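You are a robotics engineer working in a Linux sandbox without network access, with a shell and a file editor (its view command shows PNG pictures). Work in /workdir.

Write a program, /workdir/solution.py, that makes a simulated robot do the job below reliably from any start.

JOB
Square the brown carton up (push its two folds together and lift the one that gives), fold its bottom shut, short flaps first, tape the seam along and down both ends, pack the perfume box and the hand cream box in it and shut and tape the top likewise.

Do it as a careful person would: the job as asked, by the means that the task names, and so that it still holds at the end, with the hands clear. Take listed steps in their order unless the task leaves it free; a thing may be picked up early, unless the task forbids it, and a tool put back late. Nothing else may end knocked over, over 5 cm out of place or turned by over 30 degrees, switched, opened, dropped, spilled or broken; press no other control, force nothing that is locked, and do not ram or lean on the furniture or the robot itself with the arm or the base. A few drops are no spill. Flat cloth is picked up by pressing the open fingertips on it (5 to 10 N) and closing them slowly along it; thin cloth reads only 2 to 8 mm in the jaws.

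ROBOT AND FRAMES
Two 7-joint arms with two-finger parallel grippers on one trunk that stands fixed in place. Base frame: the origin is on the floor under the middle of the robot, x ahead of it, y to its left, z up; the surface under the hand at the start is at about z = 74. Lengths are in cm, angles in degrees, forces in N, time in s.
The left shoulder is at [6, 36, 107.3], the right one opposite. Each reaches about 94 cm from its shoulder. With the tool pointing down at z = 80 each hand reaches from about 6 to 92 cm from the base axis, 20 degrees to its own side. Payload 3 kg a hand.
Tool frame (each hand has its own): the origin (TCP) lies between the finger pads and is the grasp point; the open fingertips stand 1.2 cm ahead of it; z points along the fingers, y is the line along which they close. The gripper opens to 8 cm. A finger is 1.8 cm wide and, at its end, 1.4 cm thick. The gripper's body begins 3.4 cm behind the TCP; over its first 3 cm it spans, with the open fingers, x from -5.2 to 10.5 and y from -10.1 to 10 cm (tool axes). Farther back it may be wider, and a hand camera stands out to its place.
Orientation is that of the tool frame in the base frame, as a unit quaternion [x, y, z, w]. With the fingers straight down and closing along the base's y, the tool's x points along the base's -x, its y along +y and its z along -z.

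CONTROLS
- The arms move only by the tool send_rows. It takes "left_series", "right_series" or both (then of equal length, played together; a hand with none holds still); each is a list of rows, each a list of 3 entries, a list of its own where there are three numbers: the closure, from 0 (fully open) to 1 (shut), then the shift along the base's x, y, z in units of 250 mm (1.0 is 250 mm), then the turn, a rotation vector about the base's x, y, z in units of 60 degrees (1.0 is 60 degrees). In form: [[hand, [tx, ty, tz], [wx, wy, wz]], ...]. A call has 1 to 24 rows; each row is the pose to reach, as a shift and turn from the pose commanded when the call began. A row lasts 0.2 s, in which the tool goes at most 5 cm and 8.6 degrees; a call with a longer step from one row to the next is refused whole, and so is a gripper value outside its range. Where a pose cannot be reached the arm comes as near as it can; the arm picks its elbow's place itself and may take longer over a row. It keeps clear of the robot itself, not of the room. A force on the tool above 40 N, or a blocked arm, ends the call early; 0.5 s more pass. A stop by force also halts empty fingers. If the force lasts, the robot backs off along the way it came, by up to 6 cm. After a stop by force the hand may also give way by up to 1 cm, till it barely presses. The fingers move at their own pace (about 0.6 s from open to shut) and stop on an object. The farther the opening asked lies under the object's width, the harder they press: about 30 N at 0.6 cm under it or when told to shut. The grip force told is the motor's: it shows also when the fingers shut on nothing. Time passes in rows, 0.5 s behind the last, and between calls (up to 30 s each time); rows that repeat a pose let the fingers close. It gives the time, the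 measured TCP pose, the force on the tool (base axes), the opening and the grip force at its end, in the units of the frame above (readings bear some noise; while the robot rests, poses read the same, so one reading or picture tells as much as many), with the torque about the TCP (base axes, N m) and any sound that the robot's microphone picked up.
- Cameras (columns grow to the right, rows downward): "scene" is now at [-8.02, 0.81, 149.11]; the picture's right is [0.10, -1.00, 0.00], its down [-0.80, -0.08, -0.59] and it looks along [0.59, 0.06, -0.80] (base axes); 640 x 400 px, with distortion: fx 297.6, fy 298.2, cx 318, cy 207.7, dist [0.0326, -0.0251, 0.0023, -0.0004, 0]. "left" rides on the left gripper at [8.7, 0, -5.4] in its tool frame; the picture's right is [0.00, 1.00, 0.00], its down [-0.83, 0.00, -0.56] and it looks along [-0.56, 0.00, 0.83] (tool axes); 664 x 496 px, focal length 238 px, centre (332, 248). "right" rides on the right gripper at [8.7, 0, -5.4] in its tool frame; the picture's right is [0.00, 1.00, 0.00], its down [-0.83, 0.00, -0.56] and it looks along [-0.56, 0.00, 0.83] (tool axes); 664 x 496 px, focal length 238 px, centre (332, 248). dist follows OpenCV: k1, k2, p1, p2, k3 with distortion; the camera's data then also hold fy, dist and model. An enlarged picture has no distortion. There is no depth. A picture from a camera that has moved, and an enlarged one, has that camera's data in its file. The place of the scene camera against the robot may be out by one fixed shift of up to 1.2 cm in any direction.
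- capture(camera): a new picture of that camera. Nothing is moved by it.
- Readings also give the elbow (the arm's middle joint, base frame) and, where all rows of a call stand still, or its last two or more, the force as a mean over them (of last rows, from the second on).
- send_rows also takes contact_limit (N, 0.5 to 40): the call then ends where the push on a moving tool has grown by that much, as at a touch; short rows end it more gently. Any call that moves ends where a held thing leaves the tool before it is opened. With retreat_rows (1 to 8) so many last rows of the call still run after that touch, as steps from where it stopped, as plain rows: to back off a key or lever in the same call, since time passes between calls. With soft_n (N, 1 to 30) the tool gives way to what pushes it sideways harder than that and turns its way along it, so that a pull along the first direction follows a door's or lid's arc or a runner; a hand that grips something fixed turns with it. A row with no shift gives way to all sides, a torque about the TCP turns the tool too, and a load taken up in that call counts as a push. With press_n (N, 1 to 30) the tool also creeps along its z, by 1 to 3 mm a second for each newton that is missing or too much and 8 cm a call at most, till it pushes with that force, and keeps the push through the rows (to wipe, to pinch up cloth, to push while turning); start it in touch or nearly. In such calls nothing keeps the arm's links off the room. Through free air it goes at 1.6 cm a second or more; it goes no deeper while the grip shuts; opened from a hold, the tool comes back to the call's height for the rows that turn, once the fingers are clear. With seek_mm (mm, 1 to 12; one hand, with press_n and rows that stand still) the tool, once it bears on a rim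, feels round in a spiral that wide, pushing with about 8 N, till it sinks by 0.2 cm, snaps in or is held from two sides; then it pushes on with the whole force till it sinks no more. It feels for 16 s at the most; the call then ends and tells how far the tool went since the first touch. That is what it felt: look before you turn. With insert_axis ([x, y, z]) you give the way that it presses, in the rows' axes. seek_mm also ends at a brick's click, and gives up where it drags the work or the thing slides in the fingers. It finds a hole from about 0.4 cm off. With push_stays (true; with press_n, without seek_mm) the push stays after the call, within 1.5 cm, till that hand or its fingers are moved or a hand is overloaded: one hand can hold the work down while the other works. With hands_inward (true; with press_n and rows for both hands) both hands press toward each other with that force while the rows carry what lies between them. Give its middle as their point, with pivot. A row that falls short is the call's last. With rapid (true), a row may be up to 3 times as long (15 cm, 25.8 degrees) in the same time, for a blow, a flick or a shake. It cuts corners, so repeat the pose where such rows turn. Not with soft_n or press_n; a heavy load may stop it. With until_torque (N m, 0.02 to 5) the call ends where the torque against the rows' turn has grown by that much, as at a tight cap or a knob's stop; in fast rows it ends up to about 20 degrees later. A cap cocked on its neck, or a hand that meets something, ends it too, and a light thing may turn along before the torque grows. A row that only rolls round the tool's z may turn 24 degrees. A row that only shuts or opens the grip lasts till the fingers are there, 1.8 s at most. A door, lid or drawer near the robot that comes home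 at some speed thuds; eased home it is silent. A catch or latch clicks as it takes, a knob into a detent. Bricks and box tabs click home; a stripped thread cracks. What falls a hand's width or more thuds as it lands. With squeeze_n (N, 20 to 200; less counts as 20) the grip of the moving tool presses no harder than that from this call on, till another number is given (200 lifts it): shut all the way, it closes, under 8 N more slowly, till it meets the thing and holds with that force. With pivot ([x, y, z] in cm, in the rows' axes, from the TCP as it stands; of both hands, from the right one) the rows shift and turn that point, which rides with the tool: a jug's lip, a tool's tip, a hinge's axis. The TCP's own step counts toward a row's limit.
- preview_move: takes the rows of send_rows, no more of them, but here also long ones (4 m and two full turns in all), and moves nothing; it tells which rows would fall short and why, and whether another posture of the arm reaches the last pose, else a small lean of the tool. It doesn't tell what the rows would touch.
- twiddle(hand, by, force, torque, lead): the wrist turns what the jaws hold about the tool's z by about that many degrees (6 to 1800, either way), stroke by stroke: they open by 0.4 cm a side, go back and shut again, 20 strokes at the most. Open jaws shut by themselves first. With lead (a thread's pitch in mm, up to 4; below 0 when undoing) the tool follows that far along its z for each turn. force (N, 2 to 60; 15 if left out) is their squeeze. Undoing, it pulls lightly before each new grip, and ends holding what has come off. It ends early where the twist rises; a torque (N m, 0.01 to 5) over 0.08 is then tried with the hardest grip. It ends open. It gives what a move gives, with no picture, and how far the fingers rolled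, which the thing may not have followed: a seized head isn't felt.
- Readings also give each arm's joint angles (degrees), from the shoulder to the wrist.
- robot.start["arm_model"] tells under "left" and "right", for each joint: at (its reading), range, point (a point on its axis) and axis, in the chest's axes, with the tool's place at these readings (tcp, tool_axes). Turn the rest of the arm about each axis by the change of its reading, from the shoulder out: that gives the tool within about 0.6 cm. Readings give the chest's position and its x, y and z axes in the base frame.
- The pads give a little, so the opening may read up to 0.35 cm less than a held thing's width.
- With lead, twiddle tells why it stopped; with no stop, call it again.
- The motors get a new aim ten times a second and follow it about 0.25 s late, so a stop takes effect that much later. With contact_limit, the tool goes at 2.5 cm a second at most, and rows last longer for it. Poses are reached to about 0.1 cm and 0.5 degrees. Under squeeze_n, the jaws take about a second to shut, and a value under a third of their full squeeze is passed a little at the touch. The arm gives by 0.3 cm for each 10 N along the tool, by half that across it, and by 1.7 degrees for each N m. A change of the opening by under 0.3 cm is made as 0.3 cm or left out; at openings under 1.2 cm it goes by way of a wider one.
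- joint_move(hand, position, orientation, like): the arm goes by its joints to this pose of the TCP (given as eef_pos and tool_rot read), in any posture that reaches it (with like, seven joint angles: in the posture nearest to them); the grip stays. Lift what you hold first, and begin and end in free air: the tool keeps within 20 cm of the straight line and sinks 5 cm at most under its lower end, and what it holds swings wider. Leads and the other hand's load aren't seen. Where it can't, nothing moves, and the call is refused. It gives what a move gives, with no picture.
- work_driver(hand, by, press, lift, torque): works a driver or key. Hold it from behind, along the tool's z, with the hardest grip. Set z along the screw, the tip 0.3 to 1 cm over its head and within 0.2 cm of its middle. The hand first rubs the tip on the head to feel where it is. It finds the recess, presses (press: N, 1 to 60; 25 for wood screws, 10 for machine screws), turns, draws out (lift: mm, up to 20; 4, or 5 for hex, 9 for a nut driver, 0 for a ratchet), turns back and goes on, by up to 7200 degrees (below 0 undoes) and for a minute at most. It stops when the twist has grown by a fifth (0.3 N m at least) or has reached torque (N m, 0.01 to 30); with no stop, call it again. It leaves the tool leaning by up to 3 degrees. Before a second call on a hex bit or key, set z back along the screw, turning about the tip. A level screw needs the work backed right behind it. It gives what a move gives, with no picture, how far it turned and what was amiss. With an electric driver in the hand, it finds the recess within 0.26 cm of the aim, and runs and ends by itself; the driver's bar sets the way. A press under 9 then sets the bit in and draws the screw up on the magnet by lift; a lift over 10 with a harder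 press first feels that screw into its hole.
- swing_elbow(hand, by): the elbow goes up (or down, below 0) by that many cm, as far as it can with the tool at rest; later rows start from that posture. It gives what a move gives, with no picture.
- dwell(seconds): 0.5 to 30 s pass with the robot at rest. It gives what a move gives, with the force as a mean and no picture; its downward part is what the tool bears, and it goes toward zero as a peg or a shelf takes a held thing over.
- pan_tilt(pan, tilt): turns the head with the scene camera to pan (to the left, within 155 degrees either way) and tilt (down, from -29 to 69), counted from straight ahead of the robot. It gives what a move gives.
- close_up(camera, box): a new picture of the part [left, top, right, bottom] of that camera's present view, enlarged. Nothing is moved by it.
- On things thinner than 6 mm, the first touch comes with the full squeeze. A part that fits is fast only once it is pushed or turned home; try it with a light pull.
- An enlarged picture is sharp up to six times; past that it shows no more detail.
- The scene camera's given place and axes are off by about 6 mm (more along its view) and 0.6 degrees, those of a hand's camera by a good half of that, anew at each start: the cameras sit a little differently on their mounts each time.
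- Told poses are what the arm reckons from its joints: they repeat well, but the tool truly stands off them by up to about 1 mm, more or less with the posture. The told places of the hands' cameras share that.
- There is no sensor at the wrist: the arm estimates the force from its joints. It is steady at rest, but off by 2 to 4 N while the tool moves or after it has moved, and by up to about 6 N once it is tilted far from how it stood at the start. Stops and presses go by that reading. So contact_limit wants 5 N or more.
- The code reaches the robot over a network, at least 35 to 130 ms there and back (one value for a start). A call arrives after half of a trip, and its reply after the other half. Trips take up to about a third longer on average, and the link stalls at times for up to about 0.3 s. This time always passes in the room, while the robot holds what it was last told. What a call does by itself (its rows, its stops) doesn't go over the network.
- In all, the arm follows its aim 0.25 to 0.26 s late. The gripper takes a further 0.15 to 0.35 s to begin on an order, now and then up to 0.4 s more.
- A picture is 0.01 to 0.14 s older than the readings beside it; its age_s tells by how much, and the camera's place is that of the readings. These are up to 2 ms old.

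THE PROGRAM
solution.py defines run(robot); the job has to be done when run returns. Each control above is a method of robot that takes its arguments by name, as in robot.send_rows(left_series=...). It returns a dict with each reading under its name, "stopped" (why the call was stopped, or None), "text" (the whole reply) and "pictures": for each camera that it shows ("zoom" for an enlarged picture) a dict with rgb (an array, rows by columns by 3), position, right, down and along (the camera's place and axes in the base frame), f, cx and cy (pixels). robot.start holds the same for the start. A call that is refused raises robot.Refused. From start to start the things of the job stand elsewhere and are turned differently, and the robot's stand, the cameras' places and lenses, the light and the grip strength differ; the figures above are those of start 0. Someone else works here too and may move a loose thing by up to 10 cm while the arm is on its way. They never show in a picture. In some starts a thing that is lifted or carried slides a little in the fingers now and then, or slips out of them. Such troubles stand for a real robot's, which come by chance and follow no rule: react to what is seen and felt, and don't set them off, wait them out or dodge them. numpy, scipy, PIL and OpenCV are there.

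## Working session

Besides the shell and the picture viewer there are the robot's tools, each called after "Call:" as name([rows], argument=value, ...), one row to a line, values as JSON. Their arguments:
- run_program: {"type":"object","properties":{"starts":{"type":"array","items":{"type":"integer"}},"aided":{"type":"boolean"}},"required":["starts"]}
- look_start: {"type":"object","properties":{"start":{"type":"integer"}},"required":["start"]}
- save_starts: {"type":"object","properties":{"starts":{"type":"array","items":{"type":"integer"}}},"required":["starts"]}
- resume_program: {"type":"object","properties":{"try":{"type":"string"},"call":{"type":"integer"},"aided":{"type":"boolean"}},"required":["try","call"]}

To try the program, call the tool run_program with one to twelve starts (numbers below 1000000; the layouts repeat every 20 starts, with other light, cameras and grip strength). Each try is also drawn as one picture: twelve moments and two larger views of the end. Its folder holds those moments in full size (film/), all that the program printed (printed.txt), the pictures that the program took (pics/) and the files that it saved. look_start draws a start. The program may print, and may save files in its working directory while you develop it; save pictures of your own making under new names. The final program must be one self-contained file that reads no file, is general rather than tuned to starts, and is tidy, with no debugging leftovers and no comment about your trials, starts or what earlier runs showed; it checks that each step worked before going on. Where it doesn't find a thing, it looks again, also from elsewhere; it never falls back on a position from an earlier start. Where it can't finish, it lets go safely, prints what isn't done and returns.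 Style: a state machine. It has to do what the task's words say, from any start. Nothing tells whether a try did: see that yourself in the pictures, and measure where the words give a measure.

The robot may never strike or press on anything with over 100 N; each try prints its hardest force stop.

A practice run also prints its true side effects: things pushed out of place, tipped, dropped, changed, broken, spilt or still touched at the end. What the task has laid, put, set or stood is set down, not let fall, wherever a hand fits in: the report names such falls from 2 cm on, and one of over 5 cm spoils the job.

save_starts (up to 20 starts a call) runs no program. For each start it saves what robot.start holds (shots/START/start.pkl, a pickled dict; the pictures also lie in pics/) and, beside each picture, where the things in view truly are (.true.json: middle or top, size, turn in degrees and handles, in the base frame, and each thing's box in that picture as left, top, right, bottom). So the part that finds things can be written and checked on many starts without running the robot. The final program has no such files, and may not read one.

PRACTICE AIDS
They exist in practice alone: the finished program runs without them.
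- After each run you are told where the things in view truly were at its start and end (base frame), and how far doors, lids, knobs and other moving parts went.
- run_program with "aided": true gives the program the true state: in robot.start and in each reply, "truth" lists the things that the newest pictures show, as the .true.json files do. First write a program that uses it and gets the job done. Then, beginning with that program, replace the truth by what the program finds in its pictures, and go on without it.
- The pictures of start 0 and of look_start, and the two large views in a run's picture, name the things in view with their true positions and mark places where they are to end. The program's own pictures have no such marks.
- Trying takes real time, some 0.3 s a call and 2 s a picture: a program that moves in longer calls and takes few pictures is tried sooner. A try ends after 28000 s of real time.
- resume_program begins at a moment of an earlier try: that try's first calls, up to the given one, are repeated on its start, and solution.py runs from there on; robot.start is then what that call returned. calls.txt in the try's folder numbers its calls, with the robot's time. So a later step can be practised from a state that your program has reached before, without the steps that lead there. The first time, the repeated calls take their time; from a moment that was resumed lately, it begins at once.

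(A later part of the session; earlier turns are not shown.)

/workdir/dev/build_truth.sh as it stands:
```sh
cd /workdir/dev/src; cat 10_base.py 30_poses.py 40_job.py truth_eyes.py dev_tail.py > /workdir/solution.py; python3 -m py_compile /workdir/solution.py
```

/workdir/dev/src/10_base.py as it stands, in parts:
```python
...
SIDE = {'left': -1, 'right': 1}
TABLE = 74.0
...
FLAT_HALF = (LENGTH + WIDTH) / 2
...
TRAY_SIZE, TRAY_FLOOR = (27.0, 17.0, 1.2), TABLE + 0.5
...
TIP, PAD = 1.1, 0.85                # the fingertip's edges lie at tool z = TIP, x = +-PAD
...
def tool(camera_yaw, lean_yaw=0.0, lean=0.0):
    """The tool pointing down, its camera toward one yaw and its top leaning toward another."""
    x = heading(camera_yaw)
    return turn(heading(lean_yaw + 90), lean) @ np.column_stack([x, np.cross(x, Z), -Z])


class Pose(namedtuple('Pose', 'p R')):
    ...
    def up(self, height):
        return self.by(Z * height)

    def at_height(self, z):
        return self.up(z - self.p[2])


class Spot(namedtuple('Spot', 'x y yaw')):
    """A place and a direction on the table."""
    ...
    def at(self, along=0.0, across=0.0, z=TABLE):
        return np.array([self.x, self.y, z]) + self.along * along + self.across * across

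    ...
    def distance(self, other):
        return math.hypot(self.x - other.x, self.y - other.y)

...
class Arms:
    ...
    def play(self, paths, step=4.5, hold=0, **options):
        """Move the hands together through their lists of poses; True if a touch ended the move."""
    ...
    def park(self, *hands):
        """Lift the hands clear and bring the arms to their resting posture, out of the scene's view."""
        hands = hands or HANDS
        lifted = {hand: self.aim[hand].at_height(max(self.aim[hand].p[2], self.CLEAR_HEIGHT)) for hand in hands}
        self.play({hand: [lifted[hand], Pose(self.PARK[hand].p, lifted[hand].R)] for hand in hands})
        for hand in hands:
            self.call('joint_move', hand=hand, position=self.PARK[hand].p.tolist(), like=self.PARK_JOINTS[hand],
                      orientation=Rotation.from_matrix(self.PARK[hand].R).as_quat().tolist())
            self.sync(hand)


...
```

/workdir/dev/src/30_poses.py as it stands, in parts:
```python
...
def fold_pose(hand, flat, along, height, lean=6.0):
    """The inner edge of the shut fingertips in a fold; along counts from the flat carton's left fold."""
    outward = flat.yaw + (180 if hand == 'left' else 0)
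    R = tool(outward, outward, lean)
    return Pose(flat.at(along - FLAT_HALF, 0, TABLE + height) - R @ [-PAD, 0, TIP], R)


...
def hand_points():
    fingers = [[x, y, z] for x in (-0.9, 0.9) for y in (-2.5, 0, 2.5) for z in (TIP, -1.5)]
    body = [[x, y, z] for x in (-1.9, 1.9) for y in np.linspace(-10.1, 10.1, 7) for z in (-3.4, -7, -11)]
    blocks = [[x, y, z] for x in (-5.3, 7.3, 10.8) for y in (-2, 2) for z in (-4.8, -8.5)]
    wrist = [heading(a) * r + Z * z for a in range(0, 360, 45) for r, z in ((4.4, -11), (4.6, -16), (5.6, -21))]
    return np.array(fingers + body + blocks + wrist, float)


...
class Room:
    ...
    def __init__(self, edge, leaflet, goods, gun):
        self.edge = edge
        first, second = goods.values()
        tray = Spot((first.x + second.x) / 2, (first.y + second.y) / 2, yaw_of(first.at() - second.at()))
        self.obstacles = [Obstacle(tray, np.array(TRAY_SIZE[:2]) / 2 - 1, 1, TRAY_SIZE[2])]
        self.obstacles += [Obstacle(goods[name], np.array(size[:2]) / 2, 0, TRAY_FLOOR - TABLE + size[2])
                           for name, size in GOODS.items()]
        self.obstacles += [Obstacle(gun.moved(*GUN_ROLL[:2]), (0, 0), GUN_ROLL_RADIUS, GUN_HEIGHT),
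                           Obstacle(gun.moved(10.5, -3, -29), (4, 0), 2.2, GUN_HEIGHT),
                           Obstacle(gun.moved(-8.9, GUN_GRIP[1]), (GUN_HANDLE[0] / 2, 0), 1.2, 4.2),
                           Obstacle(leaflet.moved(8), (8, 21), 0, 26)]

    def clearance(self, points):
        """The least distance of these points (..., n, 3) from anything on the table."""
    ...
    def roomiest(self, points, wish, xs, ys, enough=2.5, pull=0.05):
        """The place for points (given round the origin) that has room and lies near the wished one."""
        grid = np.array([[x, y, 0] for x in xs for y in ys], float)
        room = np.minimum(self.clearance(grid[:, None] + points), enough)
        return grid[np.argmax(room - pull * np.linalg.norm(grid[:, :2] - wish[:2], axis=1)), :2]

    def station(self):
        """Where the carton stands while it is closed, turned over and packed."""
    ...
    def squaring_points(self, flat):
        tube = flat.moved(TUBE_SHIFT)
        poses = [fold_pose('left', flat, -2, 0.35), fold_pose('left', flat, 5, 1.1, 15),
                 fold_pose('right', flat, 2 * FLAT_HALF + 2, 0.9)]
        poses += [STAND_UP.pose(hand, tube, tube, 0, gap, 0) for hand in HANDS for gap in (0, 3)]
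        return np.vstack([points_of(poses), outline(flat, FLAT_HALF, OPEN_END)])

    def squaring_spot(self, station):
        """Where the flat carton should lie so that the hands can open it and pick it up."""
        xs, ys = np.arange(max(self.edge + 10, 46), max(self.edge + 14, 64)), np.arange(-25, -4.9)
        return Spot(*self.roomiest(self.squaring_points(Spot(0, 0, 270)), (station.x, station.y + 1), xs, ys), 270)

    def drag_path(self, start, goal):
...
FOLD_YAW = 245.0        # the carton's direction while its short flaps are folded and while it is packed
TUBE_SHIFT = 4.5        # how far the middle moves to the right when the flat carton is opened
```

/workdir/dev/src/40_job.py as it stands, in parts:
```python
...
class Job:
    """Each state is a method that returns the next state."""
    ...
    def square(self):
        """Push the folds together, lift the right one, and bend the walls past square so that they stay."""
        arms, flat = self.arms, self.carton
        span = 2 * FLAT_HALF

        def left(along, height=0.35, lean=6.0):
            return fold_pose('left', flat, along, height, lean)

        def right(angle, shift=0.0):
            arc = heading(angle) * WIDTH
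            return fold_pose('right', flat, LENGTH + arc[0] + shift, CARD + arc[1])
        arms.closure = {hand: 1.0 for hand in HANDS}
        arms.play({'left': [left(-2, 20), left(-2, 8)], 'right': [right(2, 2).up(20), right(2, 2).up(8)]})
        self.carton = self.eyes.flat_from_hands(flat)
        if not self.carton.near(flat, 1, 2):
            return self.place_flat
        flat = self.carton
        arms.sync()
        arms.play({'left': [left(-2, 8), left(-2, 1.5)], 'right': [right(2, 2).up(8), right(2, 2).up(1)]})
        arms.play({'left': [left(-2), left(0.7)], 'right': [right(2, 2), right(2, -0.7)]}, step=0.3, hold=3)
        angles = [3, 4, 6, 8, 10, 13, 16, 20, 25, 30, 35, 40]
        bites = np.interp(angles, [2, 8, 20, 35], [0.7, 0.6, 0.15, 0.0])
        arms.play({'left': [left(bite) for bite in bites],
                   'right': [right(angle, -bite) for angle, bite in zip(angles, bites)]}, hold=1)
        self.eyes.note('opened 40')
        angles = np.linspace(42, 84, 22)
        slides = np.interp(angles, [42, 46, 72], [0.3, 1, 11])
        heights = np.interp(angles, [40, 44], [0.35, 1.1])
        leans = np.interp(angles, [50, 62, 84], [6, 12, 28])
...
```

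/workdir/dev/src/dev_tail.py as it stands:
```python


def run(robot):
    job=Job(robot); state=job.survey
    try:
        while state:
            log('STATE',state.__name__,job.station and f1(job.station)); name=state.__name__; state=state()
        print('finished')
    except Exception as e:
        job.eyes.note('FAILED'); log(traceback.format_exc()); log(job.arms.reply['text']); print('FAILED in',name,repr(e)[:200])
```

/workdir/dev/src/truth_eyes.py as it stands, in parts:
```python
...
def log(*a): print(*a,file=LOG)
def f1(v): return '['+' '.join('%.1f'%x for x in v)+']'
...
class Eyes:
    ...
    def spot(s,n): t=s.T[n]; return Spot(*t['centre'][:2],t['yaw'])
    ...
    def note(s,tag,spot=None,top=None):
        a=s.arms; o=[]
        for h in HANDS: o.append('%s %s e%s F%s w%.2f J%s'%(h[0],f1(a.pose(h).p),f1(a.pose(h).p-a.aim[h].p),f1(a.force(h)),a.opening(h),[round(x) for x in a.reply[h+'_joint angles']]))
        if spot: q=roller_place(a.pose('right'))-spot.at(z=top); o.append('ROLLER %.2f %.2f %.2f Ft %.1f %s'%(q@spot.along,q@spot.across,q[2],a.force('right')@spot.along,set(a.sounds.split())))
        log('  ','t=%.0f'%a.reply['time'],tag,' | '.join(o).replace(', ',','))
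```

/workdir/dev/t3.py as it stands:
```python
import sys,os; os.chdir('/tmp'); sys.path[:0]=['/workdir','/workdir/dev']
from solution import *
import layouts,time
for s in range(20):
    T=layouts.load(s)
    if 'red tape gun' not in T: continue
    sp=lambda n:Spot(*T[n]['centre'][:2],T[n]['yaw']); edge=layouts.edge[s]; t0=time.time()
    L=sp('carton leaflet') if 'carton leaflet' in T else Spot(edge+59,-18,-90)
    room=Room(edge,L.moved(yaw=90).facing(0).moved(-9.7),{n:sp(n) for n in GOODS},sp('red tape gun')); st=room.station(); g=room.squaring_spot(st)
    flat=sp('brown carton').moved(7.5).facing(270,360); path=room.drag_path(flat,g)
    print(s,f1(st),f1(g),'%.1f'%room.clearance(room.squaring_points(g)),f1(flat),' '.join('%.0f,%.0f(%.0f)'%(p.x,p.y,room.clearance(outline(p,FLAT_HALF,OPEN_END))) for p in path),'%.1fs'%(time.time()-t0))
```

View /workdir/dev/a.png

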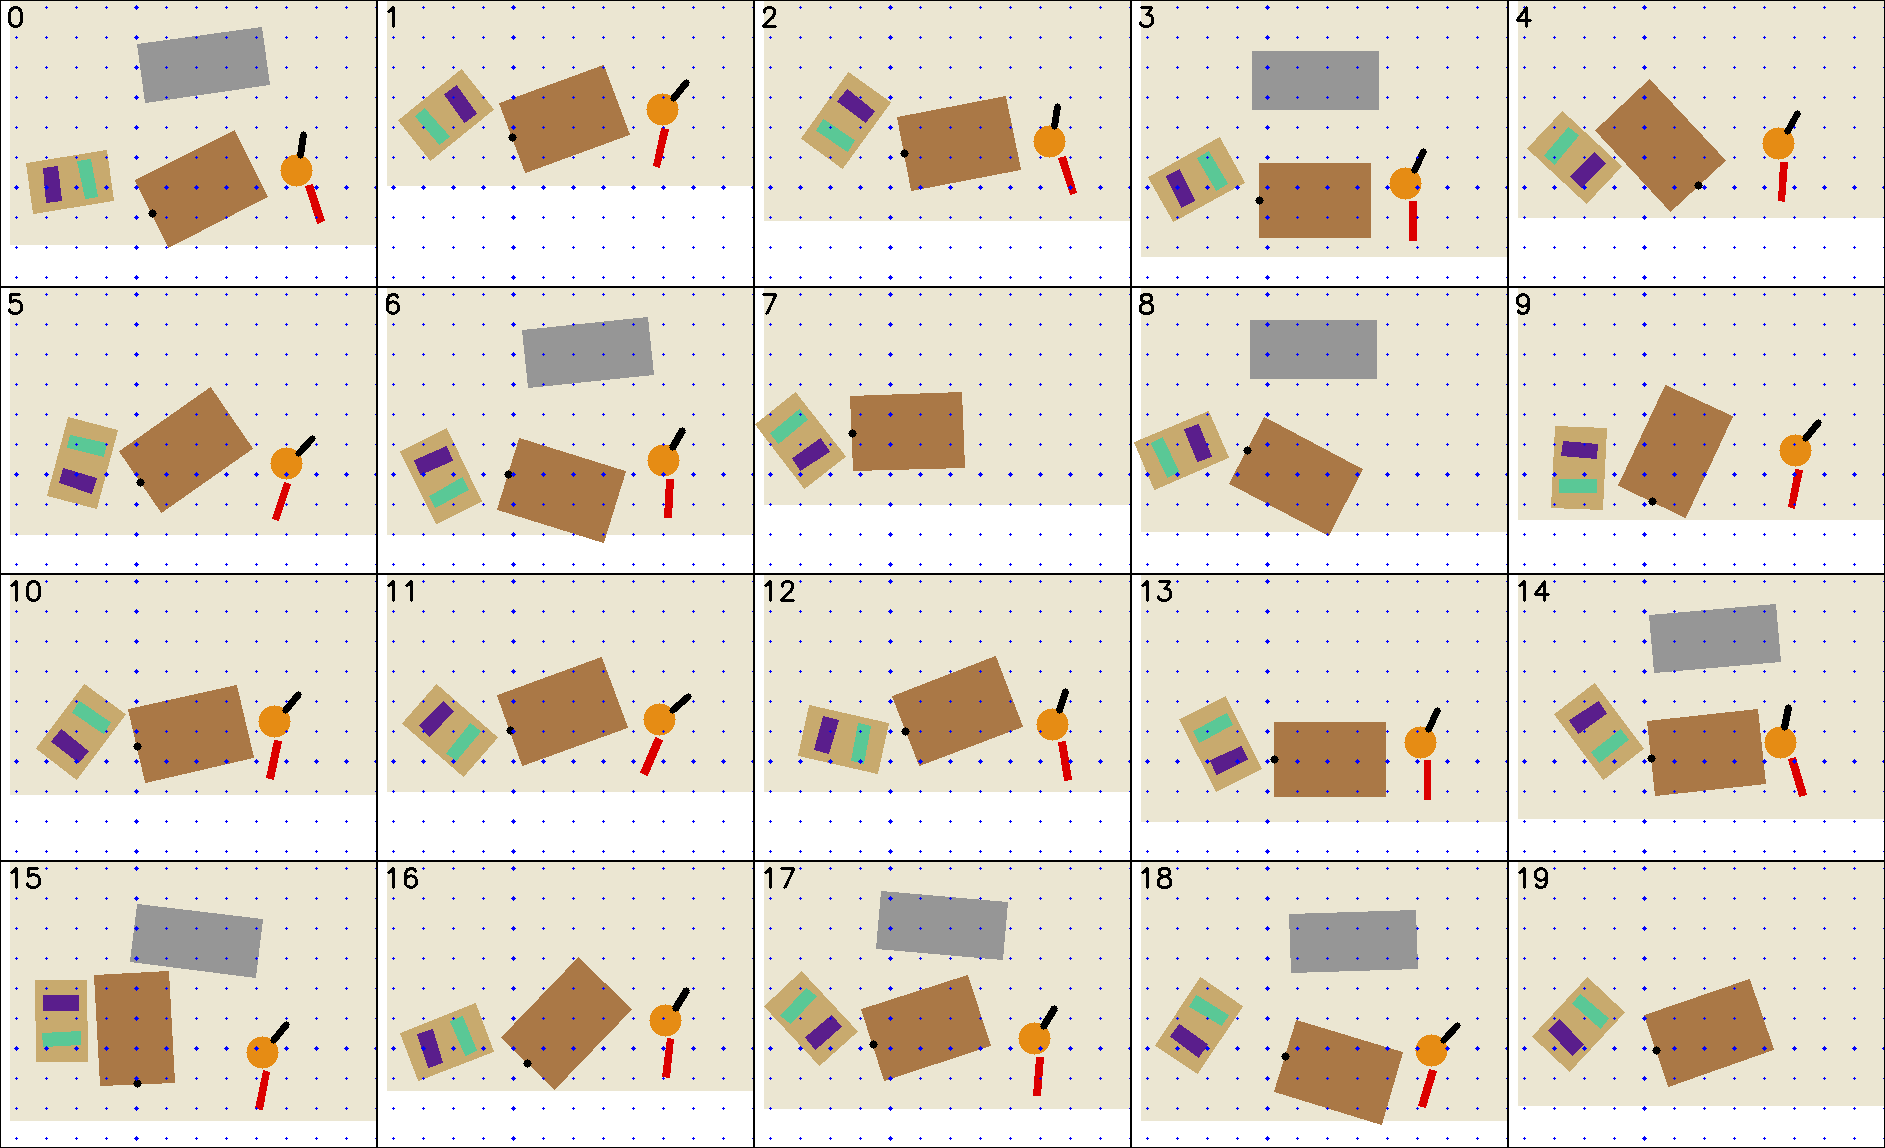

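```bash
cd /workdir && python3 - <<'E'
import re
p='dev/src/30_poses.py'; s=open(p).read()
s=s.replace("""    R = tool(outward, outward, lean)
    return Pose(flat.at(along - FLAT_HALF, 0, TABLE + height) - R @ [-PAD, 0, TIP], R)""","""    R = tool(flat.yaw - 180, outward, lean)
    return Pose(flat.at(along - FLAT_HALF, 0, TABLE + height) - R @ [PAD * SIDE[hand], 0, TIP], R)""")
s=s.replace("for y in (-2.5, 0, 2.5) for z in (TIP, -1.5)]","for y in (-1.6, 0, 1.6) for z in (TIP, -1.5)]")
s=s.replace("np.array(TRAY_SIZE[:2]) / 2 - 1, 1, TRAY_SIZE[2])]","np.array(TRAY_SIZE[:2]) / 2, 0, TRAY_SIZE[2] + 1.5)]")
s=s.replace("""        poses = [fold_pose('left', flat, -2, 0.35), fold_pose('left', flat, 5, 1.1, 15),
                 fold_pose('right', flat, 2 * FLAT_HALF + 2, 0.9)]""","""        poses = [fold_pose('left', flat, -FOLD_GAP, 0.35), fold_pose('left', flat, 11, 1.1, 28),
                 fold_pose('right', flat, 2 * FLAT_HALF + FOLD_GAP, 0.9)]""")
s=s.replace("""        xs, ys = np.arange(max(self.edge + 10, 46), max(self.edge + 14, 64)), np.arange(-25, -4.9)
        return Spot(*self.roomiest(self.squaring_points(Spot(0, 0, 270)), (station.x, station.y + 1), xs, ys), 270)
""","""        xs, ys = np.arange(max(self.edge + 9, 43), max(self.edge + 14, 65)), np.arange(-25, -3.9)
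        spots = [Spot(*self.roomiest(self.squaring_points(Spot(0, 0, yaw)), station, xs, ys), yaw)
                 for yaw in (250, 260, 270, 280)]
        return max(spots, key=lambda spot: min(self.clearance(self.squaring_points(spot)), 2.5)
                   - 0.05 * spot.distance(station) - 0.02 * abs(spot.yaw - 268))
""")
s=s.replace("TUBE_SHIFT = 4.5 ","FOLD_GAP = 1.3          # how far outside the flat carton's folds the fingers come down\nTUBE_SHIFT = 4.5 ")
open(p,'w').write(s)
p='dev/src/40_job.py'; s=open(p).read()
s=s.replace("""        arms.play({'left': [left(-2, 20), left(-2, 8)], 'right': [right(2, 2).up(20), right(2, 2).up(8)]})
""","""
        def outside(*lifts):
            return {'left': [left(-FOLD_GAP).up(lift) for lift in lifts],
                    'right': [right(2, FOLD_GAP).up(lift) for lift in lifts]}
        arms.play(outside(20, 8))
""")
s=s.replace("""        arms.play({'left': [left(-2, 8), left(-2, 1.5)], 'right': [right(2, 2).up(8), right(2, 2).up(1)]})
        arms.play({'left': [left(-2), left(0.7)], 'right': [right(2, 2), right(2, -0.7)]}, step=0.3, hold=3)
""","""        arms.play(outside(8, 1.5))
        arms.play(outside(0), step=0.4, hold=2)
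        self.eyes.note('down')
        arms.play({'left': [left(0.7)], 'right': [right(2, -0.7)]}, step=0.3, hold=3)
        self.eyes.note('squeezed')
""")
s=s.replace("        span = 2 * FLAT_HALF\n","")
open(p,'w').write(s)
E
bash dev/build_truth.sh; python3 dev/t3.py
```

```text
0 [53.0 -13.0 245.0] [54.0 -19.0 250.0] 2.5 [49.4 -21.8 297.0] 49,-22(7) 49,-22(7) 50,-21(8) 51,-21(9) 52,-20(9) 53,-20(7) 54,-19(5) 0.6s
1 [62.5 -14.0 245.0] [61.5 -15.0 270.0] 2.8 [72.7 -17.1 290.0] 73,-17(3) 73,-17(3) 67,-16(2) 62,-15(3) 0.2s
2 [53.0 -18.0 245.0] [53.0 -18.0 270.0] 3.1 [64.6 -22.9 281.0] 65,-23(5) 59,-21(6) 53,-18(7) 0.5s
3 [53.0 -12.0 245.0] [45.0 -13.0 270.0] 1.8 [45.5 -16.0 270.0] 46,-16(5) 46,-15(4) 45,-13(2) 0.6s
4 [53.0 -13.0 245.0] [53.0 -17.0 250.0] 2.3 [63.9 -5.4 403.0] 64,-5(2) 64,-6(3) 63,-6(3) 63,-6(3) 62,-7(3) 61,-8(4) 61,-9(4) 60,-9(3) 59,-10(3) 59,-11(2) 57,-12(2) 55,-14(2) 58,-15(2) 57,-14(2) 55,-14(3) 54,-15(4) 54,-16(3) 53,-17(3) 0.5s
5 [53.0 -13.0 245.0] [54.0 -17.0 250.0] 2.2 [57.9 -16.6 305.0] 58,-17(1) 56,-17(3) 57,-18(3) 56,-17(2) 56,-17(3) 55,-17(5) 55,-17(6) 54,-17(6) 0.6s
6 [53.0 -13.0 245.0] [53.0 -15.0 260.0] 2.5 [44.5 -16.1 253.0] 45,-16(6) 49,-15(5) 53,-15(6) 0.6s
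9 [53.0 -13.0 245.0] [58.0 -14.0 250.0] 2.6 [57.6 -10.6 335.0] 58,-11(5) 58,-11(5) 58,-11(3) 58,-12(3) 58,-12(2) 58,-13(3) 58,-13(4) 58,-13(5) 58,-14(8) 58,-14(6) 58,-14(6) 0.7s
10 [53.0 -14.0 245.0] [49.0 -17.0 270.0] 1.8 [59.1 -18.4 283.0] 59,-18(2) 54,-18(3) 49,-17(4) 0.5s
11 [53.0 -14.0 245.0] [50.0 -17.0 270.0] 1.8 [66.6 -16.4 290.0] 67,-16(5) 67,-16(5) 59,-16(3) 50,-17(4) 0.4s
12 [53.0 -19.0 245.0] [49.0 -23.0 280.0] 2.0 [66.6 -22.5 291.0] 67,-23(4) 59,-23(3) 49,-23(4) 0.4s
13 [53.0 -17.0 245.0] [43.0 -21.0 270.0] 2.0 [50.5 -21.0 270.0] 50,-21(4) 46,-21(4) 43,-21(4) 0.6s
14 [53.0 -14.0 245.0] [43.0 -19.0 260.0] 1.4 [52.9 -20.9 276.0] 53,-21(1) 55,-20(2) 48,-20(1) 43,-19(2) 0.6s
15 [53.0 -9.0 245.0] [44.0 -8.0 270.0] 1.7 [56.5 0.5 363.0] 56,0(1) 55,0(2) 55,-1(3) 54,-2(2) 52,-3(2) 49,-4(2) 48,-7(2) 49,-9(2) 47,-9(2) 46,-8(2) 45,-8(3) 44,-8(6) 0.7s
16 [53.0 -13.0 245.0] [60.0 -17.0 250.0] 2.6 [58.1 -17.8 316.0] 58,-18(4) 58,-18(4) 58,-18(5) 59,-18(6) 59,-18(8) 59,-18(7) 59,-17(5) 60,-17(3) 60,-17(4) 0.7s
17 [53.0 -12.0 245.0] [45.0 -14.0 270.0] 2.7 [56.8 -12.0 288.0] 57,-12(4) 57,-12(4) 51,-13(4) 45,-14(6) 0.6s
18 [53.0 -13.0 245.0] [48.0 -19.0 260.0] 2.6 [41.9 -24.0 253.0] 42,-24(4) 45,-22(7) 48,-19(11) 0.6s
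```

Call:
run_program(starts=[3], aided=true)

```text
start 3: the program ran to its end; ended at 154 s after 61 calls; force stops 0; side effects: none; picture: runs/049_start3/film.png
truly, at the start (base frame, cm): brown carton middle [45.5, -8.5, 74.2], turned -90.0 degrees; perfume box middle [49.5, 28.8, 76.4], turned -154.0 degrees; brown carton inside top [41.2, -8.5, 81.8], turned -90.0 degrees; hand cream box middle [55.3, 18.2, 76.2], turned -149.0 degrees; brown carton back top flap middle [54.1, -23.5, 75.1], turned to 0.0 degrees (shut 90.0, open 0.0); wooden tray middle [52.4, 23.5, 74.6], turned -61.0 degrees; brown carton back wall middle [45.5, -23.5, 75.1], turned to 178.0 degrees (shut 90.0, open 0.0); brown carton front top flap middle [54.1, -8.5, 74.2], turned to 0.0 degrees (shut 90.0, open 0.0); brown carton left top flap middle [53.7, -5.0, 74.8], turned to 0.0 degrees (shut 90.0, open 0.0); brown carton left wall middle [45.5, -5.0, 74.8], turned to 2.0 degrees (shut 90.0, open 0.0); carton leaflet middle [85.5, -16.0, 87.3], turned -90.0 degrees; brown carton back bottom flap middle [36.8, -23.5, 75.1], turned to 0.0 degrees (shut 90.0, open 0.0); brown carton front bottom flap middle [36.8, -8.5, 74.2], turned to 0.0 degrees (shut 90.0, open 0.0); brown carton left bottom flap middle [37.2, -5.0, 74.8], turned to 0.0 degrees (shut 90.0, open 0.0); red tape gun middle [47.6, -47.0, 76.9], turned 0.0 degrees
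truly, at the end (base frame, cm): brown carton middle [50.2, -1.8, 86.4], turned -155.0 degrees; perfume box middle [49.5, 28.8, 76.4], turned -154.0 degrees; hand cream box middle [55.3, 18.2, 76.2], turned -149.0 degrees; brown carton front bottom flap middle [51.4, -4.5, 93.6], turned to 50.4 degrees (shut 90.0, open 0.0); brown carton back bottom flap middle [55.6, -13.0, 93.6], turned to 50.4 degrees (shut 90.0, open 0.0); brown carton right bottom flap middle [46.8, -11.8, 90.5], turned to 94.6 degrees (shut 90.0, open 0.0); brown carton back wall middle [56.9, -15.7, 86.4], turned to 89.3 degrees (shut 90.0, open 0.0); brown carton right wall middle [43.4, -13.5, 86.4], turned to 90.7 degrees (shut 90.0, open 0.0); brown carton left bottom flap middle [60.2, -5.7, 90.7], turned to 92.3 degrees (shut 90.0, open 0.0); red tape gun middle [47.6, -47.0, 76.9], turned 0.0 degrees; brown carton left wall middle [63.7, -4.0, 86.4], turned to 90.7 degrees (shut 90.0, open 0.0); brown carton front top flap middle [50.2, -1.9, 77.8], turned to 0.3 degrees (shut 90.0, open 0.0); wooden tray middle [52.4, 23.5, 74.6], turned -61.0 degrees; brown carton right top flap middle [43.4, -13.5, 78.2], turned to 0.0 degrees (shut 90.0, open 0.0); brown carton back top flap middle [56.9, -15.6, 77.8], turned to 0.6 degrees (shut 90.0, open 0.0); brown carton left top flap middle [63.7, -4.0, 78.2], turned to -0.0 degrees (shut 90.0, open 0.0)
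truly, parts that move: brown carton back top flap turns from 90 (shut) to 0 (open) degrees: 0 at the start, 0 to 0.6 on the way, 0.6 at the end; brown carton back wall turns from 90 (shut) to 0 (open) degrees: 178 at the start, 46 to 178 on the way, 89.3 at the end; brown carton front top flap turns from 90 (shut) to 0 (open) degrees: 0 at the start, 0 to 0.3 on the way, 0.3 at the end; brown carton left top flap turns from 90 (shut) to 0 (open) degrees: 0 at the start, 0 to 0 on the way, -0 at the end; brown carton left wall turns from 90 (shut) to 0 (open) degrees: 2 at the start, 2 to 134 on the way, 90.7 at the end; brown carton back bottom flap turns from 90 (shut) to 0 (open) degrees: 0 at the start, 0 to 90.5 on the way, 50.4 at the end; brown carton front bottom flap turns from 90 (shut) to 0 (open) degrees: 0 at the start, 0 to 90.5 on the way, 50.4 at the end; brown carton left bottom flap turns from 90 (shut) to 0 (open) degrees: 0 at the start, 0 to 153.9 on the way, 92.3 at the end
FAILED in fold_long_flaps Trouble('stopped in row 9 (left hand): the arm was blocked (forearm on something outside); the commanded pose is now the measured one')
```

```bash
cd /workdir && cut -c1-260 runs/049_start3/log.txt | grep -v parked | head -120
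```

```text
STATE survey None
survey (27, Spot(x=np.float64(76.3), y=np.float64(-18.0), yaw=0.0), {'perfume box': Spot(x=49.5, y=28.8, yaw=-154.0), 'hand cream box': Spot(x=55.3, y=18.2, yaw=-149.0)}, Spot(x=47.6, y=-47.0, yaw=0.0), Spot(x=np.float64(45.5), y=np.float64(-16.0), yaw=-90.0))
STATE place_flat [53.0 -9.0 245.0]
flat [45.5 -16.0 270.0] true [45.5 -16.0 270.0] Kw=178 lw=2
   t=9 hover l [41.5 -6.0 84.1] e[0.0 0.0 -0.0] F[-3.1 -0.2 -0.7] w0.00 J[28,24,21,127,-15,32,-30] | r [41.5 -26.1 84.1] e[-0.0 -0.1 -0.0] F[0.0 0.9 0.6] w0.00 J[23,0,-8,162,0,18,-75]
flat [45.0 -13.0 270.0] true [45.0 -13.3 270.0] Kw=178 lw=2
   t=16 hover l [41.0 -2.8 83.8] e[0.0 0.0 0.0] F[-1.8 1.2 0.7] w0.00 J[25,21,22,132,-15,30,-31] | r [41.0 -22.9 83.9] e[0.0 0.0 0.0] F[0.1 -0.4 1.2] w0.00 J[30,1,-9,161,1,18,-70]
STATE place_flat [53.0 -9.0 245.0]
STATE square [53.0 -9.0 245.0]
flat [45.0 -13.3 270.0] true [45.0 -13.3 270.0] Kw=178 lw=2
   t=24 hover l [44.8 7.4 83.3] e[-0.2 -0.1 -0.0] F[-2.7 2.3 2.1] w0.00 J[13,16,21,143,-2,19,-55] | r [45.0 -34.0 84.0] e[-0.0 0.1 0.1] F[0.1 0.7 1.5] w0.00 J[6,4,-2,157,19,20,75]
   t=28 down l [45.0 7.4 75.3] e[0.0 -0.0 -0.0] F[-0.3 0.8 -0.1] w0.00 J[20,29,13,140,-9,9,-51] | r [45.0 -34.0 75.8] e[0.0 0.0 -0.1] F[0.5 0.4 0.3] w0.00 J[2,21,5,153,34,7,63]
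   t=30 squeezed l [45.1 6.1 75.3] e[0.1 0.7 -0.0] F[-1.6 17.7 1.8] w0.00 J[22,30,12,138,-8,10,-49] | r [45.1 -32.8 75.9] e[0.1 -0.7 -0.0] F[-0.5 -17.8 1.0] w0.00 J[5,21,4,153,34,7,66]
   t=34 opened 40 l [45.0 6.3 75.3] e[0.0 0.2 -0.0] F[-1.8 6.0 0.2] w0.00 J[21,30,13,138,-8,10,-49] | r [45.0 -29.4 84.9] e[0.0 -0.2 -0.1] F[-0.2 -2.6 0.2] w0.00 J[15,2,-5,157,16,21,85]
   t=39 opened 84 l [45.1 -4.3 75.6] e[0.1 0.2 -0.1] F[-3.3 8.0 -0.2] w0.00 J[2,45,36,132,-7,-5,-56] | r [45.1 -30.5 90.5] e[0.1 -0.2 0.2] F[-0.4 -4.2 6.5] w0.00 J[12,-8,-6,157,10,30,89]
   t=49 overfolded l [45.0 9.1 93.1] e[-0.0 0.0 -0.0] F[-0.7 -1.3 -0.8] w0.00 J[-11,0,46,142,0,38,-55] | r [45.1 -19.6 86.6] e[0.0 0.0 0.0] F[-0.2 1.4 4.0] w0.00 J[20,2,3,153,14,23,100]
CARTON lying (0, 0) [45.0 -17.8 270.0] true [44.8 -17.8 270.0] Kw=89 lw=91 rw=91 []
STATE stand_up [53.0 -9.0 245.0]
   t=81 beside l [44.1 -2.7 84.8] e[-0.1 -0.0 0.1] F[-1.7 2.6 0.5] w3.00 J[20,30,8,136,118,73,-20] | r [44.1 -32.9 84.6] e[-0.1 0.0 -0.0] F[-0.1 0.2 -0.6] w3.00 J[-9,30,-15,138,72,95,-21]
   t=84 pinched l [44.3 -5.2 84.5] e[0.1 0.3 -0.1] F[-3.6 11.0 2.4] w3.00 J[22,31,10,134,120,71,-20] | r [44.3 -30.5 84.6] e[0.1 -0.4 -0.0] F[1.1 -7.8 -1.4] w3.00 J[-8,29,-14,140,75,93,-21]
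   t=89 turned l [60.9 1.3 88.3] e[0.2 0.4 -0.1] F[1.4 9.1 1.3] w3.00 J[12,54,2,84,73,98,101] | r [50.3 -21.6 88.3] e[-0.1 -0.3 -0.1] F[-3.9 -7.2 -2.5] w3.00 J[0,22,-6,145,102,86,74]
CARTON bottom up (0, 0) [53.0 -9.0 245.0] true [53.1 -9.0 244.9] Kw=90 lw=90 rw=90 []
STATE fold_short_flaps [53.0 -9.0 245.0]
   t=115 short over l [58.7 3.4 87.7] e[-0.2 -0.2 0.2] F[-3.3 -2.0 1.9] w8.00 J[14,28,16,113,12,40,-6] | r [47.3 -21.5 87.7] e[0.2 0.2 0.2] F[2.9 2.6 5.1] w8.00 J[8,2,13,154,38,17,11]
CARTON bottom up (90, 0) [53.0 -9.0 245.0] true [53.1 -9.0 244.8] Kw=90 lbf=92 lw=90 rbf=95 rw=90 []
STATE fold_long_flaps [53.0 -9.0 245.0]
   t=144 swivelled l [49.6 -1.7 97.6] e[-0.1 0.2 0.1] F[-3.6 2.3 0.2] w7.96 J[-31,16,70,136,-9,17,-22] | r [56.5 -16.3 97.6] e[0.1 -0.2 0.0] F[1.7 -4.6 1.8] w8.00 J[-4,9,20,123,26,56,-116]
   t=150 long shut l [51.5 -5.8 92.8] e[0.1 -0.2 0.6] F[2.8 -5.1 12.8] w7.96 J[-7,25,46,128,-22,13,-11] | r [54.5 -12.1 92.8] e[-0.1 0.3 0.6] F[-4.9 4.7 18.0] w7.98 J[-1,13,22,126,28,47,-115]
   t=154 FAILED l [44.9 14.6 108.2] e[0.0 0.0 0.0] F[-1.4 -1.0 0.3] w7.96 J[-104,42,129,151,-26,40,-21] | r [47.4 -33.2 108.2] e[0.0 0.0 0.0] F[0.6 -0.8 1.3] w8.00 J[-13,-16,7,134,24,77,-130]
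Traceback (most recent call last):
  File "solution.py", line 863, in run
    log('STATE',state.__name__,job.station and f1(job.station)); name=state.__name__; state=state()
                                                                                            ~~~~~^^
  File "solution.py", line 646, in fold_long_flaps
    self.look((90, 49))
    ~~~~~~~~~^^^^^^^^^^
  File "solution.py", line 470, in look
    self.arms.park()
    ~~~~~~~~~~~~~~^^
  File "solution.py", line 225, in park
    self.play({hand: [lifted[hand], Pose(self.PARK[hand].p, lifted[hand].R)] for hand in hands})
    ~~~~~~~~~^^^^^^^^^^^^^^^^^^^^^^^^^^^^^^^^^^^^^^^^^^^^^^^^^^^^^^^^^^^^^^^^^^^^^^^^^^^^^^^^^^^
  File "solution.py", line 177, in play
    if self.send({hand: rows[hand][first:first + 24] for hand in paths}, options):
       ~~~~~~~~~^^^^^^^^^^^^^^^^^^^^^^^^^^^^^^^^^^^^^^^^^^^^^^^^^^^^^^^^^^^^^^^^^
  File "solution.py", line 190, in send
    raise Trouble(stopped)
<run_path>.Trouble: stopped in row 9 (left hand): the arm was blocked (forearm on something outside); the commanded pose is now the measured one

time: 154.2
left_eef_pos: [44.94, 14.64, 108.15]
left_tool_rot: [0.526, 0.822, -0.118, 0.185]
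left_wrist_force: [-1.4, -1.0, 0.3]
left_ft_torque: [0.2, -0.25, 0.1]
left_grip_width: 7.96
left_gripper_force: 0.1
left_joint angles: [-104.0, 41.9, 129.1, 150.6, -25.7, 39.5, -20.6]
left_elbow: [8.0, 54.2, 134.31]
right_eef_pos: [47.42, -33.23, 108.16]
right_tool_rot: [0.824, -0.524, -0.18, -0.117]
right_wrist_force: [0.6, -0.8, 1.3]
right_ft_torque: [0.13, 0.08, 0.12]
right_grip_width: 8.0
right_gripper_force: 0.0
right_joint angles: [-12.8, -16.4, 7.0, 134.1, 23.7, 76.7, -130.0]
right_elbow: [5.21, -34.8, 139.91]
left joints allow a turn about the tool's z of: [220.0, -160.0]
right joints allow a turn about the tool's z of: [280.0, -80.0]
the left forearm leant on something, up to 74 N
chest position: [-0.05, -0.08, 107.31]
chest axes: [[1.0, -0.0003, 0.0003], [0.0003, 1.0, 0.0008], [-0.0003, -0.0008, 1.0]]
head pan, tilt: [8.1, 52.7]
hardest press of base, trunk or arm so far: 46 N
stops so far: 1
stopped in row 9 (left hand): the arm was blocked (forearm on something outside); the commanded pose is now the measured one
```

```bash
cd /workdir && ls runs/049_start3/film | tail -5; tail -12 runs/049_start3/calls.txt | cut -c1-200; cat dev/kin.py | head -60
```

```text
07_94s.png
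08_107s.png
09_122s.png
10_139s.png
11_154s.png
50 128.2 s send_rows
51 129.8 s joint_move
52 131.0 s joint_move
53 131.1 s close_up
54 134.7 s send_rows
55 138.5 s send_rows
56 140.5 s send_rows
57 143.9 s send_rows
58 149.4 s send_rows
59 150.2 s send_rows
60 152.0 s send_rows
61 154.2 s send_rows
import numpy as np, math
from scipy.spatial.transform import Rotation as Rot
def rodr(a,t):
    K=np.array([[0,-a[2],a[1]],[a[2],0,-a[0]],[-a[1],a[0],0]]); return np.eye(3)+math.sin(t)*K+(1-math.cos(t))*K@K
class Arm:
    def __init__(s,start,h):
        m=start['arm_model'][h]; c=np.array(start['chest position'])
        s.q0=np.array(m['at']); s.lim=np.array(m['range']); s.P=np.array(m['point'])+c
        s.A=np.array(m['axis']); s.A/=np.linalg.norm(s.A,axis=1)[:,None]
        s.tcp=np.array(m['tcp'])+c; U,_,V=np.linalg.svd(np.array(m['tool_axes']).T); s.R=U@V
    def fk(s,q):
        R=np.eye(3); t=np.zeros(3); P=[];A=[]
        for i in range(7):
            P.append(R@s.P[i]+t); A.append(R@s.A[i]); Q=rodr(s.A[i],math.radians(q[i]-s.q0[i]))
            t=t+R@(s.P[i]-Q@s.P[i]); R=R@Q
        return R@s.tcp+t,R@s.R,np.array(P),np.array(A)
    def ik(s,p,R,q,rest=None,it=40,pull=0.15):
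        q=np.array(q,float); mid=s.lim.mean(1); half=(s.lim[:,1]-s.lim[:,0])/2
        for k in range(it):
            x,X,P,A=s.fk(q); e=np.r_[(p-x)/20,Rot.from_matrix(R@X.T).as_rotvec()]
            J=np.vstack([np.cross(A,x-P).T/20,A.T]); Ji=J.T@np.linalg.inv(J@J.T+1e-3*np.eye(6))
            n=(q-mid)/half; g=-n**7*0.6
            if rest is not None: g=g+pull*np.radians(rest-q)*np.array([1,.3,1,0,.3,0,0])
            d=Ji@e+((np.eye(7)-Ji@J)@g if k<it-6 else 0); d*=min(1,0.3/max(1e-9,abs(d).max()))
            q=np.clip(q+np.degrees(d),s.lim[:,0],s.lim[:,1])
        x,X,P,A=s.fk(q)
        return q,np.linalg.norm(p-x)+20*Rot.from_matrix(R@X.T).magnitude(),(np.minimum(q-s.lim[:,0],s.lim[:,1]-q)).min()
```

View /workdir/runs/049_start3/film.png

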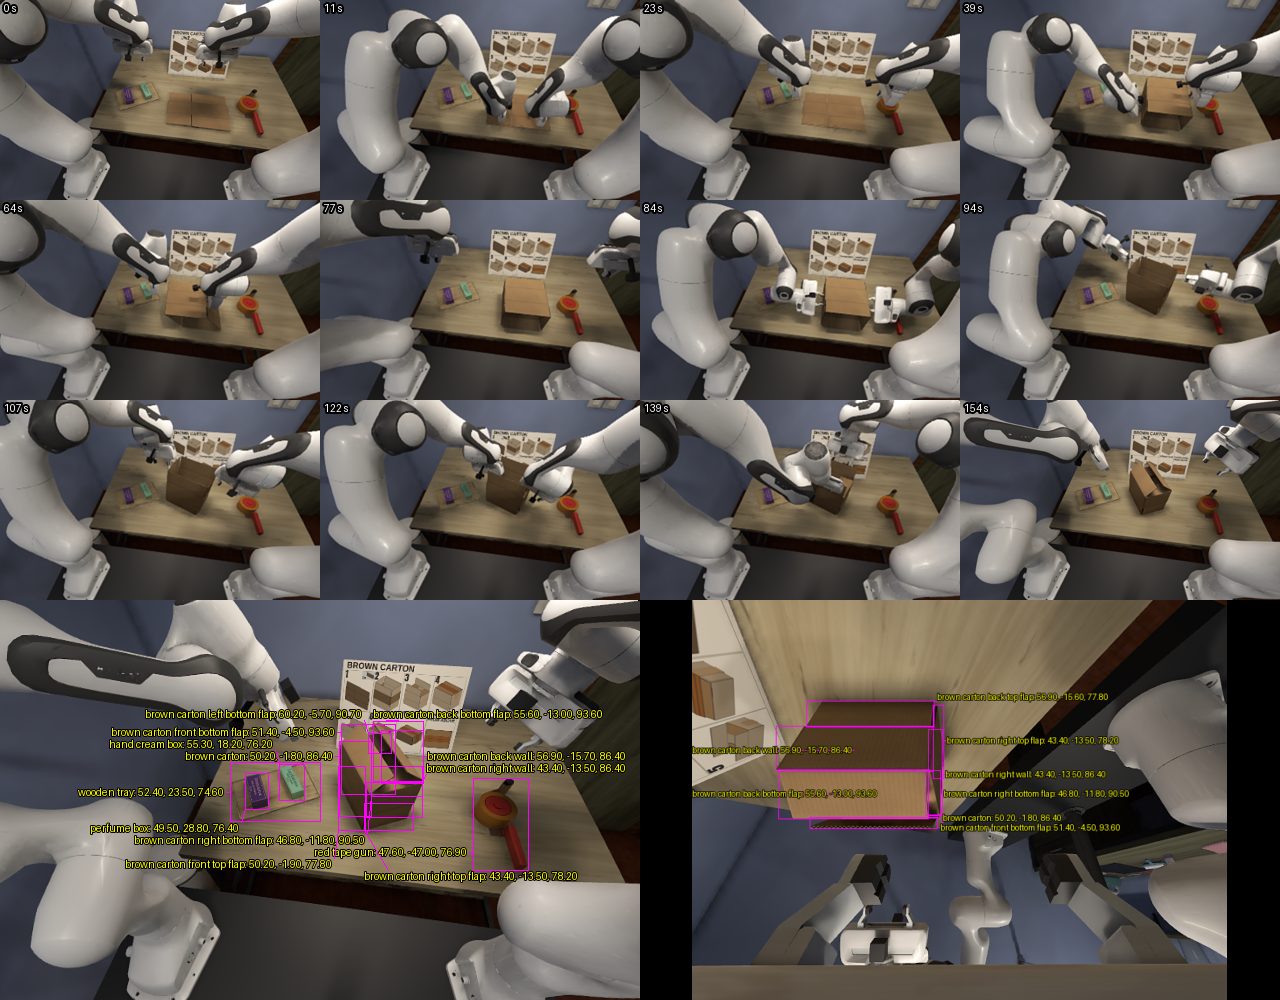

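```bash
cd /workdir
python3 - <<'E'
p='dev/src/10_base.py'; s=open(p).read()
s=s.replace("""        lifted = {hand: self.aim[hand].at_height(max(self.aim[hand].p[2], self.CLEAR_HEIGHT)) for hand in hands}
        self.play({hand: [lifted[hand], Pose(self.PARK[hand].p, lifted[hand].R)] for hand in hands})
""","""        paths = {}
        for hand in hands:
            lifted, goal = self.aim[hand].at_height(max(self.aim[hand].p[2], self.CLEAR_HEIGHT)), self.PARK[hand].p
            upright = Rotation.align_vectors([-Z], [lifted.R[:, 2]])[0].as_matrix() @ lifted.R
            paths[hand] = [lifted, Pose(lifted.p + 0.3 * (goal - lifted.p), upright), Pose(goal, upright)]
        self.play(paths)
""")
open(p,'w').write(s)
open('dev/src/dev_tail.py','w').write('''

def run(robot):
    job=Job(robot); state=job.survey
    call=job.arms.call; ext=[0,0,0]
    def watched(control,**k):
        try: return call(control,**k)
        finally:
            r=job.arms.reply; ext[0]=max(ext[0],r['left_elbow'][1]); ext[1]=min(ext[1],r['right_elbow'][1]); ext[2]+=1
    job.arms.call=watched
    try:
        while state:
            name=state.__name__; log('STATE',name,job.station and f1(job.station)); state=state(); log('  elbows',name,ext[:2]); ext[:2]=0,0
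        print('finished')
    except Exception as e:
        job.eyes.note('FAILED'); log(traceback.format_exc()); log(job.arms.reply['text']); print('FAILED in',name,repr(e)[:200])
''')
E
bash dev/build_truth.sh; python3 -c "import scipy; print(scipy.__version__)"
```

```text
1.16.1
```

Call:
run_program(starts=[3], aided=true)

```text
start 3: the program ran to its end; ended at 25 s after 15 calls; force stops 0; side effects: none; picture: runs/050_start3/film.png
truly, at the start (base frame, cm): brown carton middle [45.5, -8.5, 74.2], turned -90.0 degrees; perfume box middle [49.5, 28.8, 76.4], turned -154.0 degrees; brown carton inside top [41.2, -8.5, 81.8], turned -90.0 degrees; hand cream box middle [55.3, 18.2, 76.2], turned -149.0 degrees; brown carton back top flap middle [54.1, -23.5, 75.1], turned to 0.0 degrees (shut 90.0, open 0.0); wooden tray middle [52.4, 23.5, 74.6], turned -61.0 degrees; brown carton back wall middle [45.5, -23.5, 75.1], turned to 178.0 degrees (shut 90.0, open 0.0); brown carton front top flap middle [54.1, -8.5, 74.2], turned to 0.0 degrees (shut 90.0, open 0.0); brown carton left top flap middle [53.7, -5.0, 74.8], turned to 0.0 degrees (shut 90.0, open 0.0); brown carton left wall middle [45.5, -5.0, 74.8], turned to 2.0 degrees (shut 90.0, open 0.0); carton leaflet middle [85.5, -16.0, 87.3], turned -90.0 degrees; brown carton back bottom flap middle [36.8, -23.5, 75.1], turned to 0.0 degrees (shut 90.0, open 0.0); brown carton front bottom flap middle [36.8, -8.5, 74.2], turned to 0.0 degrees (shut 90.0, open 0.0); brown carton left bottom flap middle [37.2, -5.0, 74.8], turned to 0.0 degrees (shut 90.0, open 0.0); red tape gun middle [47.6, -47.0, 76.9], turned 0.0 degrees
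truly, at the end (base frame, cm): brown carton middle [45.0, -5.8, 74.2], turned -90.0 degrees; perfume box middle [49.5, 28.8, 76.4], turned -154.0 degrees; brown carton inside top [40.8, -5.7, 81.8], turned -90.0 degrees; hand cream box middle [55.3, 18.2, 76.2], turned -149.0 degrees; brown carton left wall middle [45.0, -2.2, 74.8], turned to 2.0 degrees (shut 90.0, open 0.0); red tape gun middle [47.6, -47.0, 76.9], turned 0.0 degrees; brown carton left bottom flap middle [36.7, -2.2, 74.8], turned to 0.3 degrees (shut 90.0, open 0.0); brown carton left top flap middle [53.2, -2.3, 74.8], turned to 0.0 degrees (shut 90.0, open 0.0); brown carton back wall middle [44.9, -20.7, 75.1], turned to 178.0 degrees (shut 90.0, open 0.0); brown carton back bottom flap middle [36.3, -20.7, 75.1], turned to 0.0 degrees (shut 90.0, open 0.0); brown carton back top flap middle [53.6, -20.8, 75.1], turned to 0.0 degrees (shut 90.0, open 0.0); brown carton front bottom flap middle [36.3, -5.7, 74.2], turned to 0.0 degrees (shut 90.0, open 0.0); brown carton front top flap middle [53.6, -5.8, 74.2], turned to 0.0 degrees (shut 90.0, open 0.0); wooden tray middle [52.4, 23.5, 74.6], turned -61.0 degrees
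truly, parts that move: brown carton back top flap turns from 90 (shut) to 0 (open) degrees: 0 at the start, 0 to 0 on the way, 0 at the end; brown carton back wall turns from 90 (shut) to 0 (open) degrees: 178 at the start, 178 to 178 on the way, 178 at the end; brown carton front top flap turns from 90 (shut) to 0 (open) degrees: 0 at the start, 0 to 0 on the way, 0 at the end; brown carton left top flap turns from 90 (shut) to 0 (open) degrees: 0 at the start, 0 to 0 on the way, 0 at the end; brown carton left wall turns from 90 (shut) to 0 (open) degrees: 2 at the start, 2 to 2 on the way, 2 at the end; brown carton back bottom flap turns from 90 (shut) to 0 (open) degrees: 0 at the start, 0 to 0 on the way, 0 at the end; brown carton front bottom flap turns from 90 (shut) to 0 (open) degrees: 0 at the start, 0 to 0 on the way, 0 at the end; brown carton left bottom flap turns from 90 (shut) to 0 (open) degrees: 0 at the start, 0 to 0.3 on the way, 0.3 at the end
FAILED in square Trouble('the left hand did not reach its pose')
```

```bash
cd /workdir && grep elbows runs/050_start3/log.txt | tr '\n' ' '; sed -n '/STATE take_gun/,$p' runs/050_start3/log.txt | grep -v "parked\|elbows" | cut -c1-280 | head -70
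```

```text
  elbows survey [37.19, -37.4]   elbows place_flat [25.6, -33.71]   elbows place_flat [0, 0]     name=state.__name__; log('STATE',name,job.station and f1(job.station)); state=state(); log('  elbows',name,ext[:2]); ext[:2]=0,0 
```

```bash
cd /workdir && cat runs/050_start3/log.txt | cut -c1-280 | sed -n '4,$p' | grep -v "^    \|^  File"
```

```text
STATE place_flat [53.0 -9.0 245.0]
flat [45.5 -16.0 270.0] true [45.5 -16.0 270.0] Kw=178 lw=2
   t=11 hover l [41.5 -6.0 84.0] e[-0.0 -0.0 -0.1] F[-2.2 -0.8 -0.3] w0.00 J[29,23,20,127,-16,32,-29] | r [41.5 -26.1 84.1] e[-0.0 -0.1 -0.0] F[-1.1 0.1 2.2] w0.00 J[23,0,-8,162,0,18,-74]
flat [45.0 -13.0 270.0] true [45.0 -13.3 270.0] Kw=178 lw=2
   t=18 hover l [41.0 -2.9 83.9] e[0.0 0.0 0.0] F[-1.6 1.0 -0.4] w0.00 J[25,21,22,132,-15,30,-32] | r [41.1 -23.0 83.9] e[0.0 0.0 0.0] F[-0.2 0.6 0.4] w0.00 J[29,2,-8,161,1,18,-70]
  elbows place_flat [25.6, -33.71]
STATE place_flat [53.0 -9.0 245.0]
  elbows place_flat [0, 0]
STATE square [53.0 -9.0 245.0]
   t=25 FAILED l [45.0 7.5 95.4] e[0.0 0.0 0.0] F[-3.0 -0.3 -1.1] w0.00 J[11,-2,25,142,9,38,-62] | r [44.8 -33.5 95.6] e[0.0 0.0 0.0] F[1.1 -0.8 1.2] w0.00 J[86,-99,-76,149,-79,100,-208]
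Traceback (most recent call last):
<run_path>.Trouble: the left hand did not reach its pose

time: 24.8
left_eef_pos: [44.99, 7.47, 95.36]
left_tool_rot: [0.706, 0.706, -0.033, 0.036]
left_wrist_force: [-3.0, -0.3, -1.1]
left_ft_torque: [-0.11, -0.56, 0.25]
left_grip_width: 0.0
left_gripper_force: 32.9
left_joint angles: [10.8, -2.5, 24.6, 141.5, 9.0, 37.7, -61.5]
left_elbow: [11.4, 31.5, 139.19]
right_eef_pos: [44.75, -33.55, 95.64]
right_tool_rot: [0.744, 0.666, 0.037, -0.036]
right_wrist_force: [1.1, -0.8, 1.2]
right_ft_torque: [0.04, 0.25, 0.23]
right_grip_width: 0.0
right_gripper_force: 35.1
right_joint angles: [85.5, -98.7, -75.7, 149.1, -79.0, 99.8, -208.5]
right_elbow: [11.51, -68.1, 104.5]
right hand out of reach, approached as far as the arm can: row 23 (row 23: joint 2, 7 at its end (1 is at the shoulder); short by 0.6 cm and 6.0 degrees)
left joints allow a turn about the tool's z of: [140.0, -180.0]
right joints allow a turn about the tool's z of: [360.0, 0.0]
chest position: [0.01, -0.02, 107.31]
chest axes: [[1.0, 0.0, -0.0001], [0.0, 1.0, 0.0], [0.0001, 0.0, 1.0]]
head pan, tilt: [8.1, 52.7]
```

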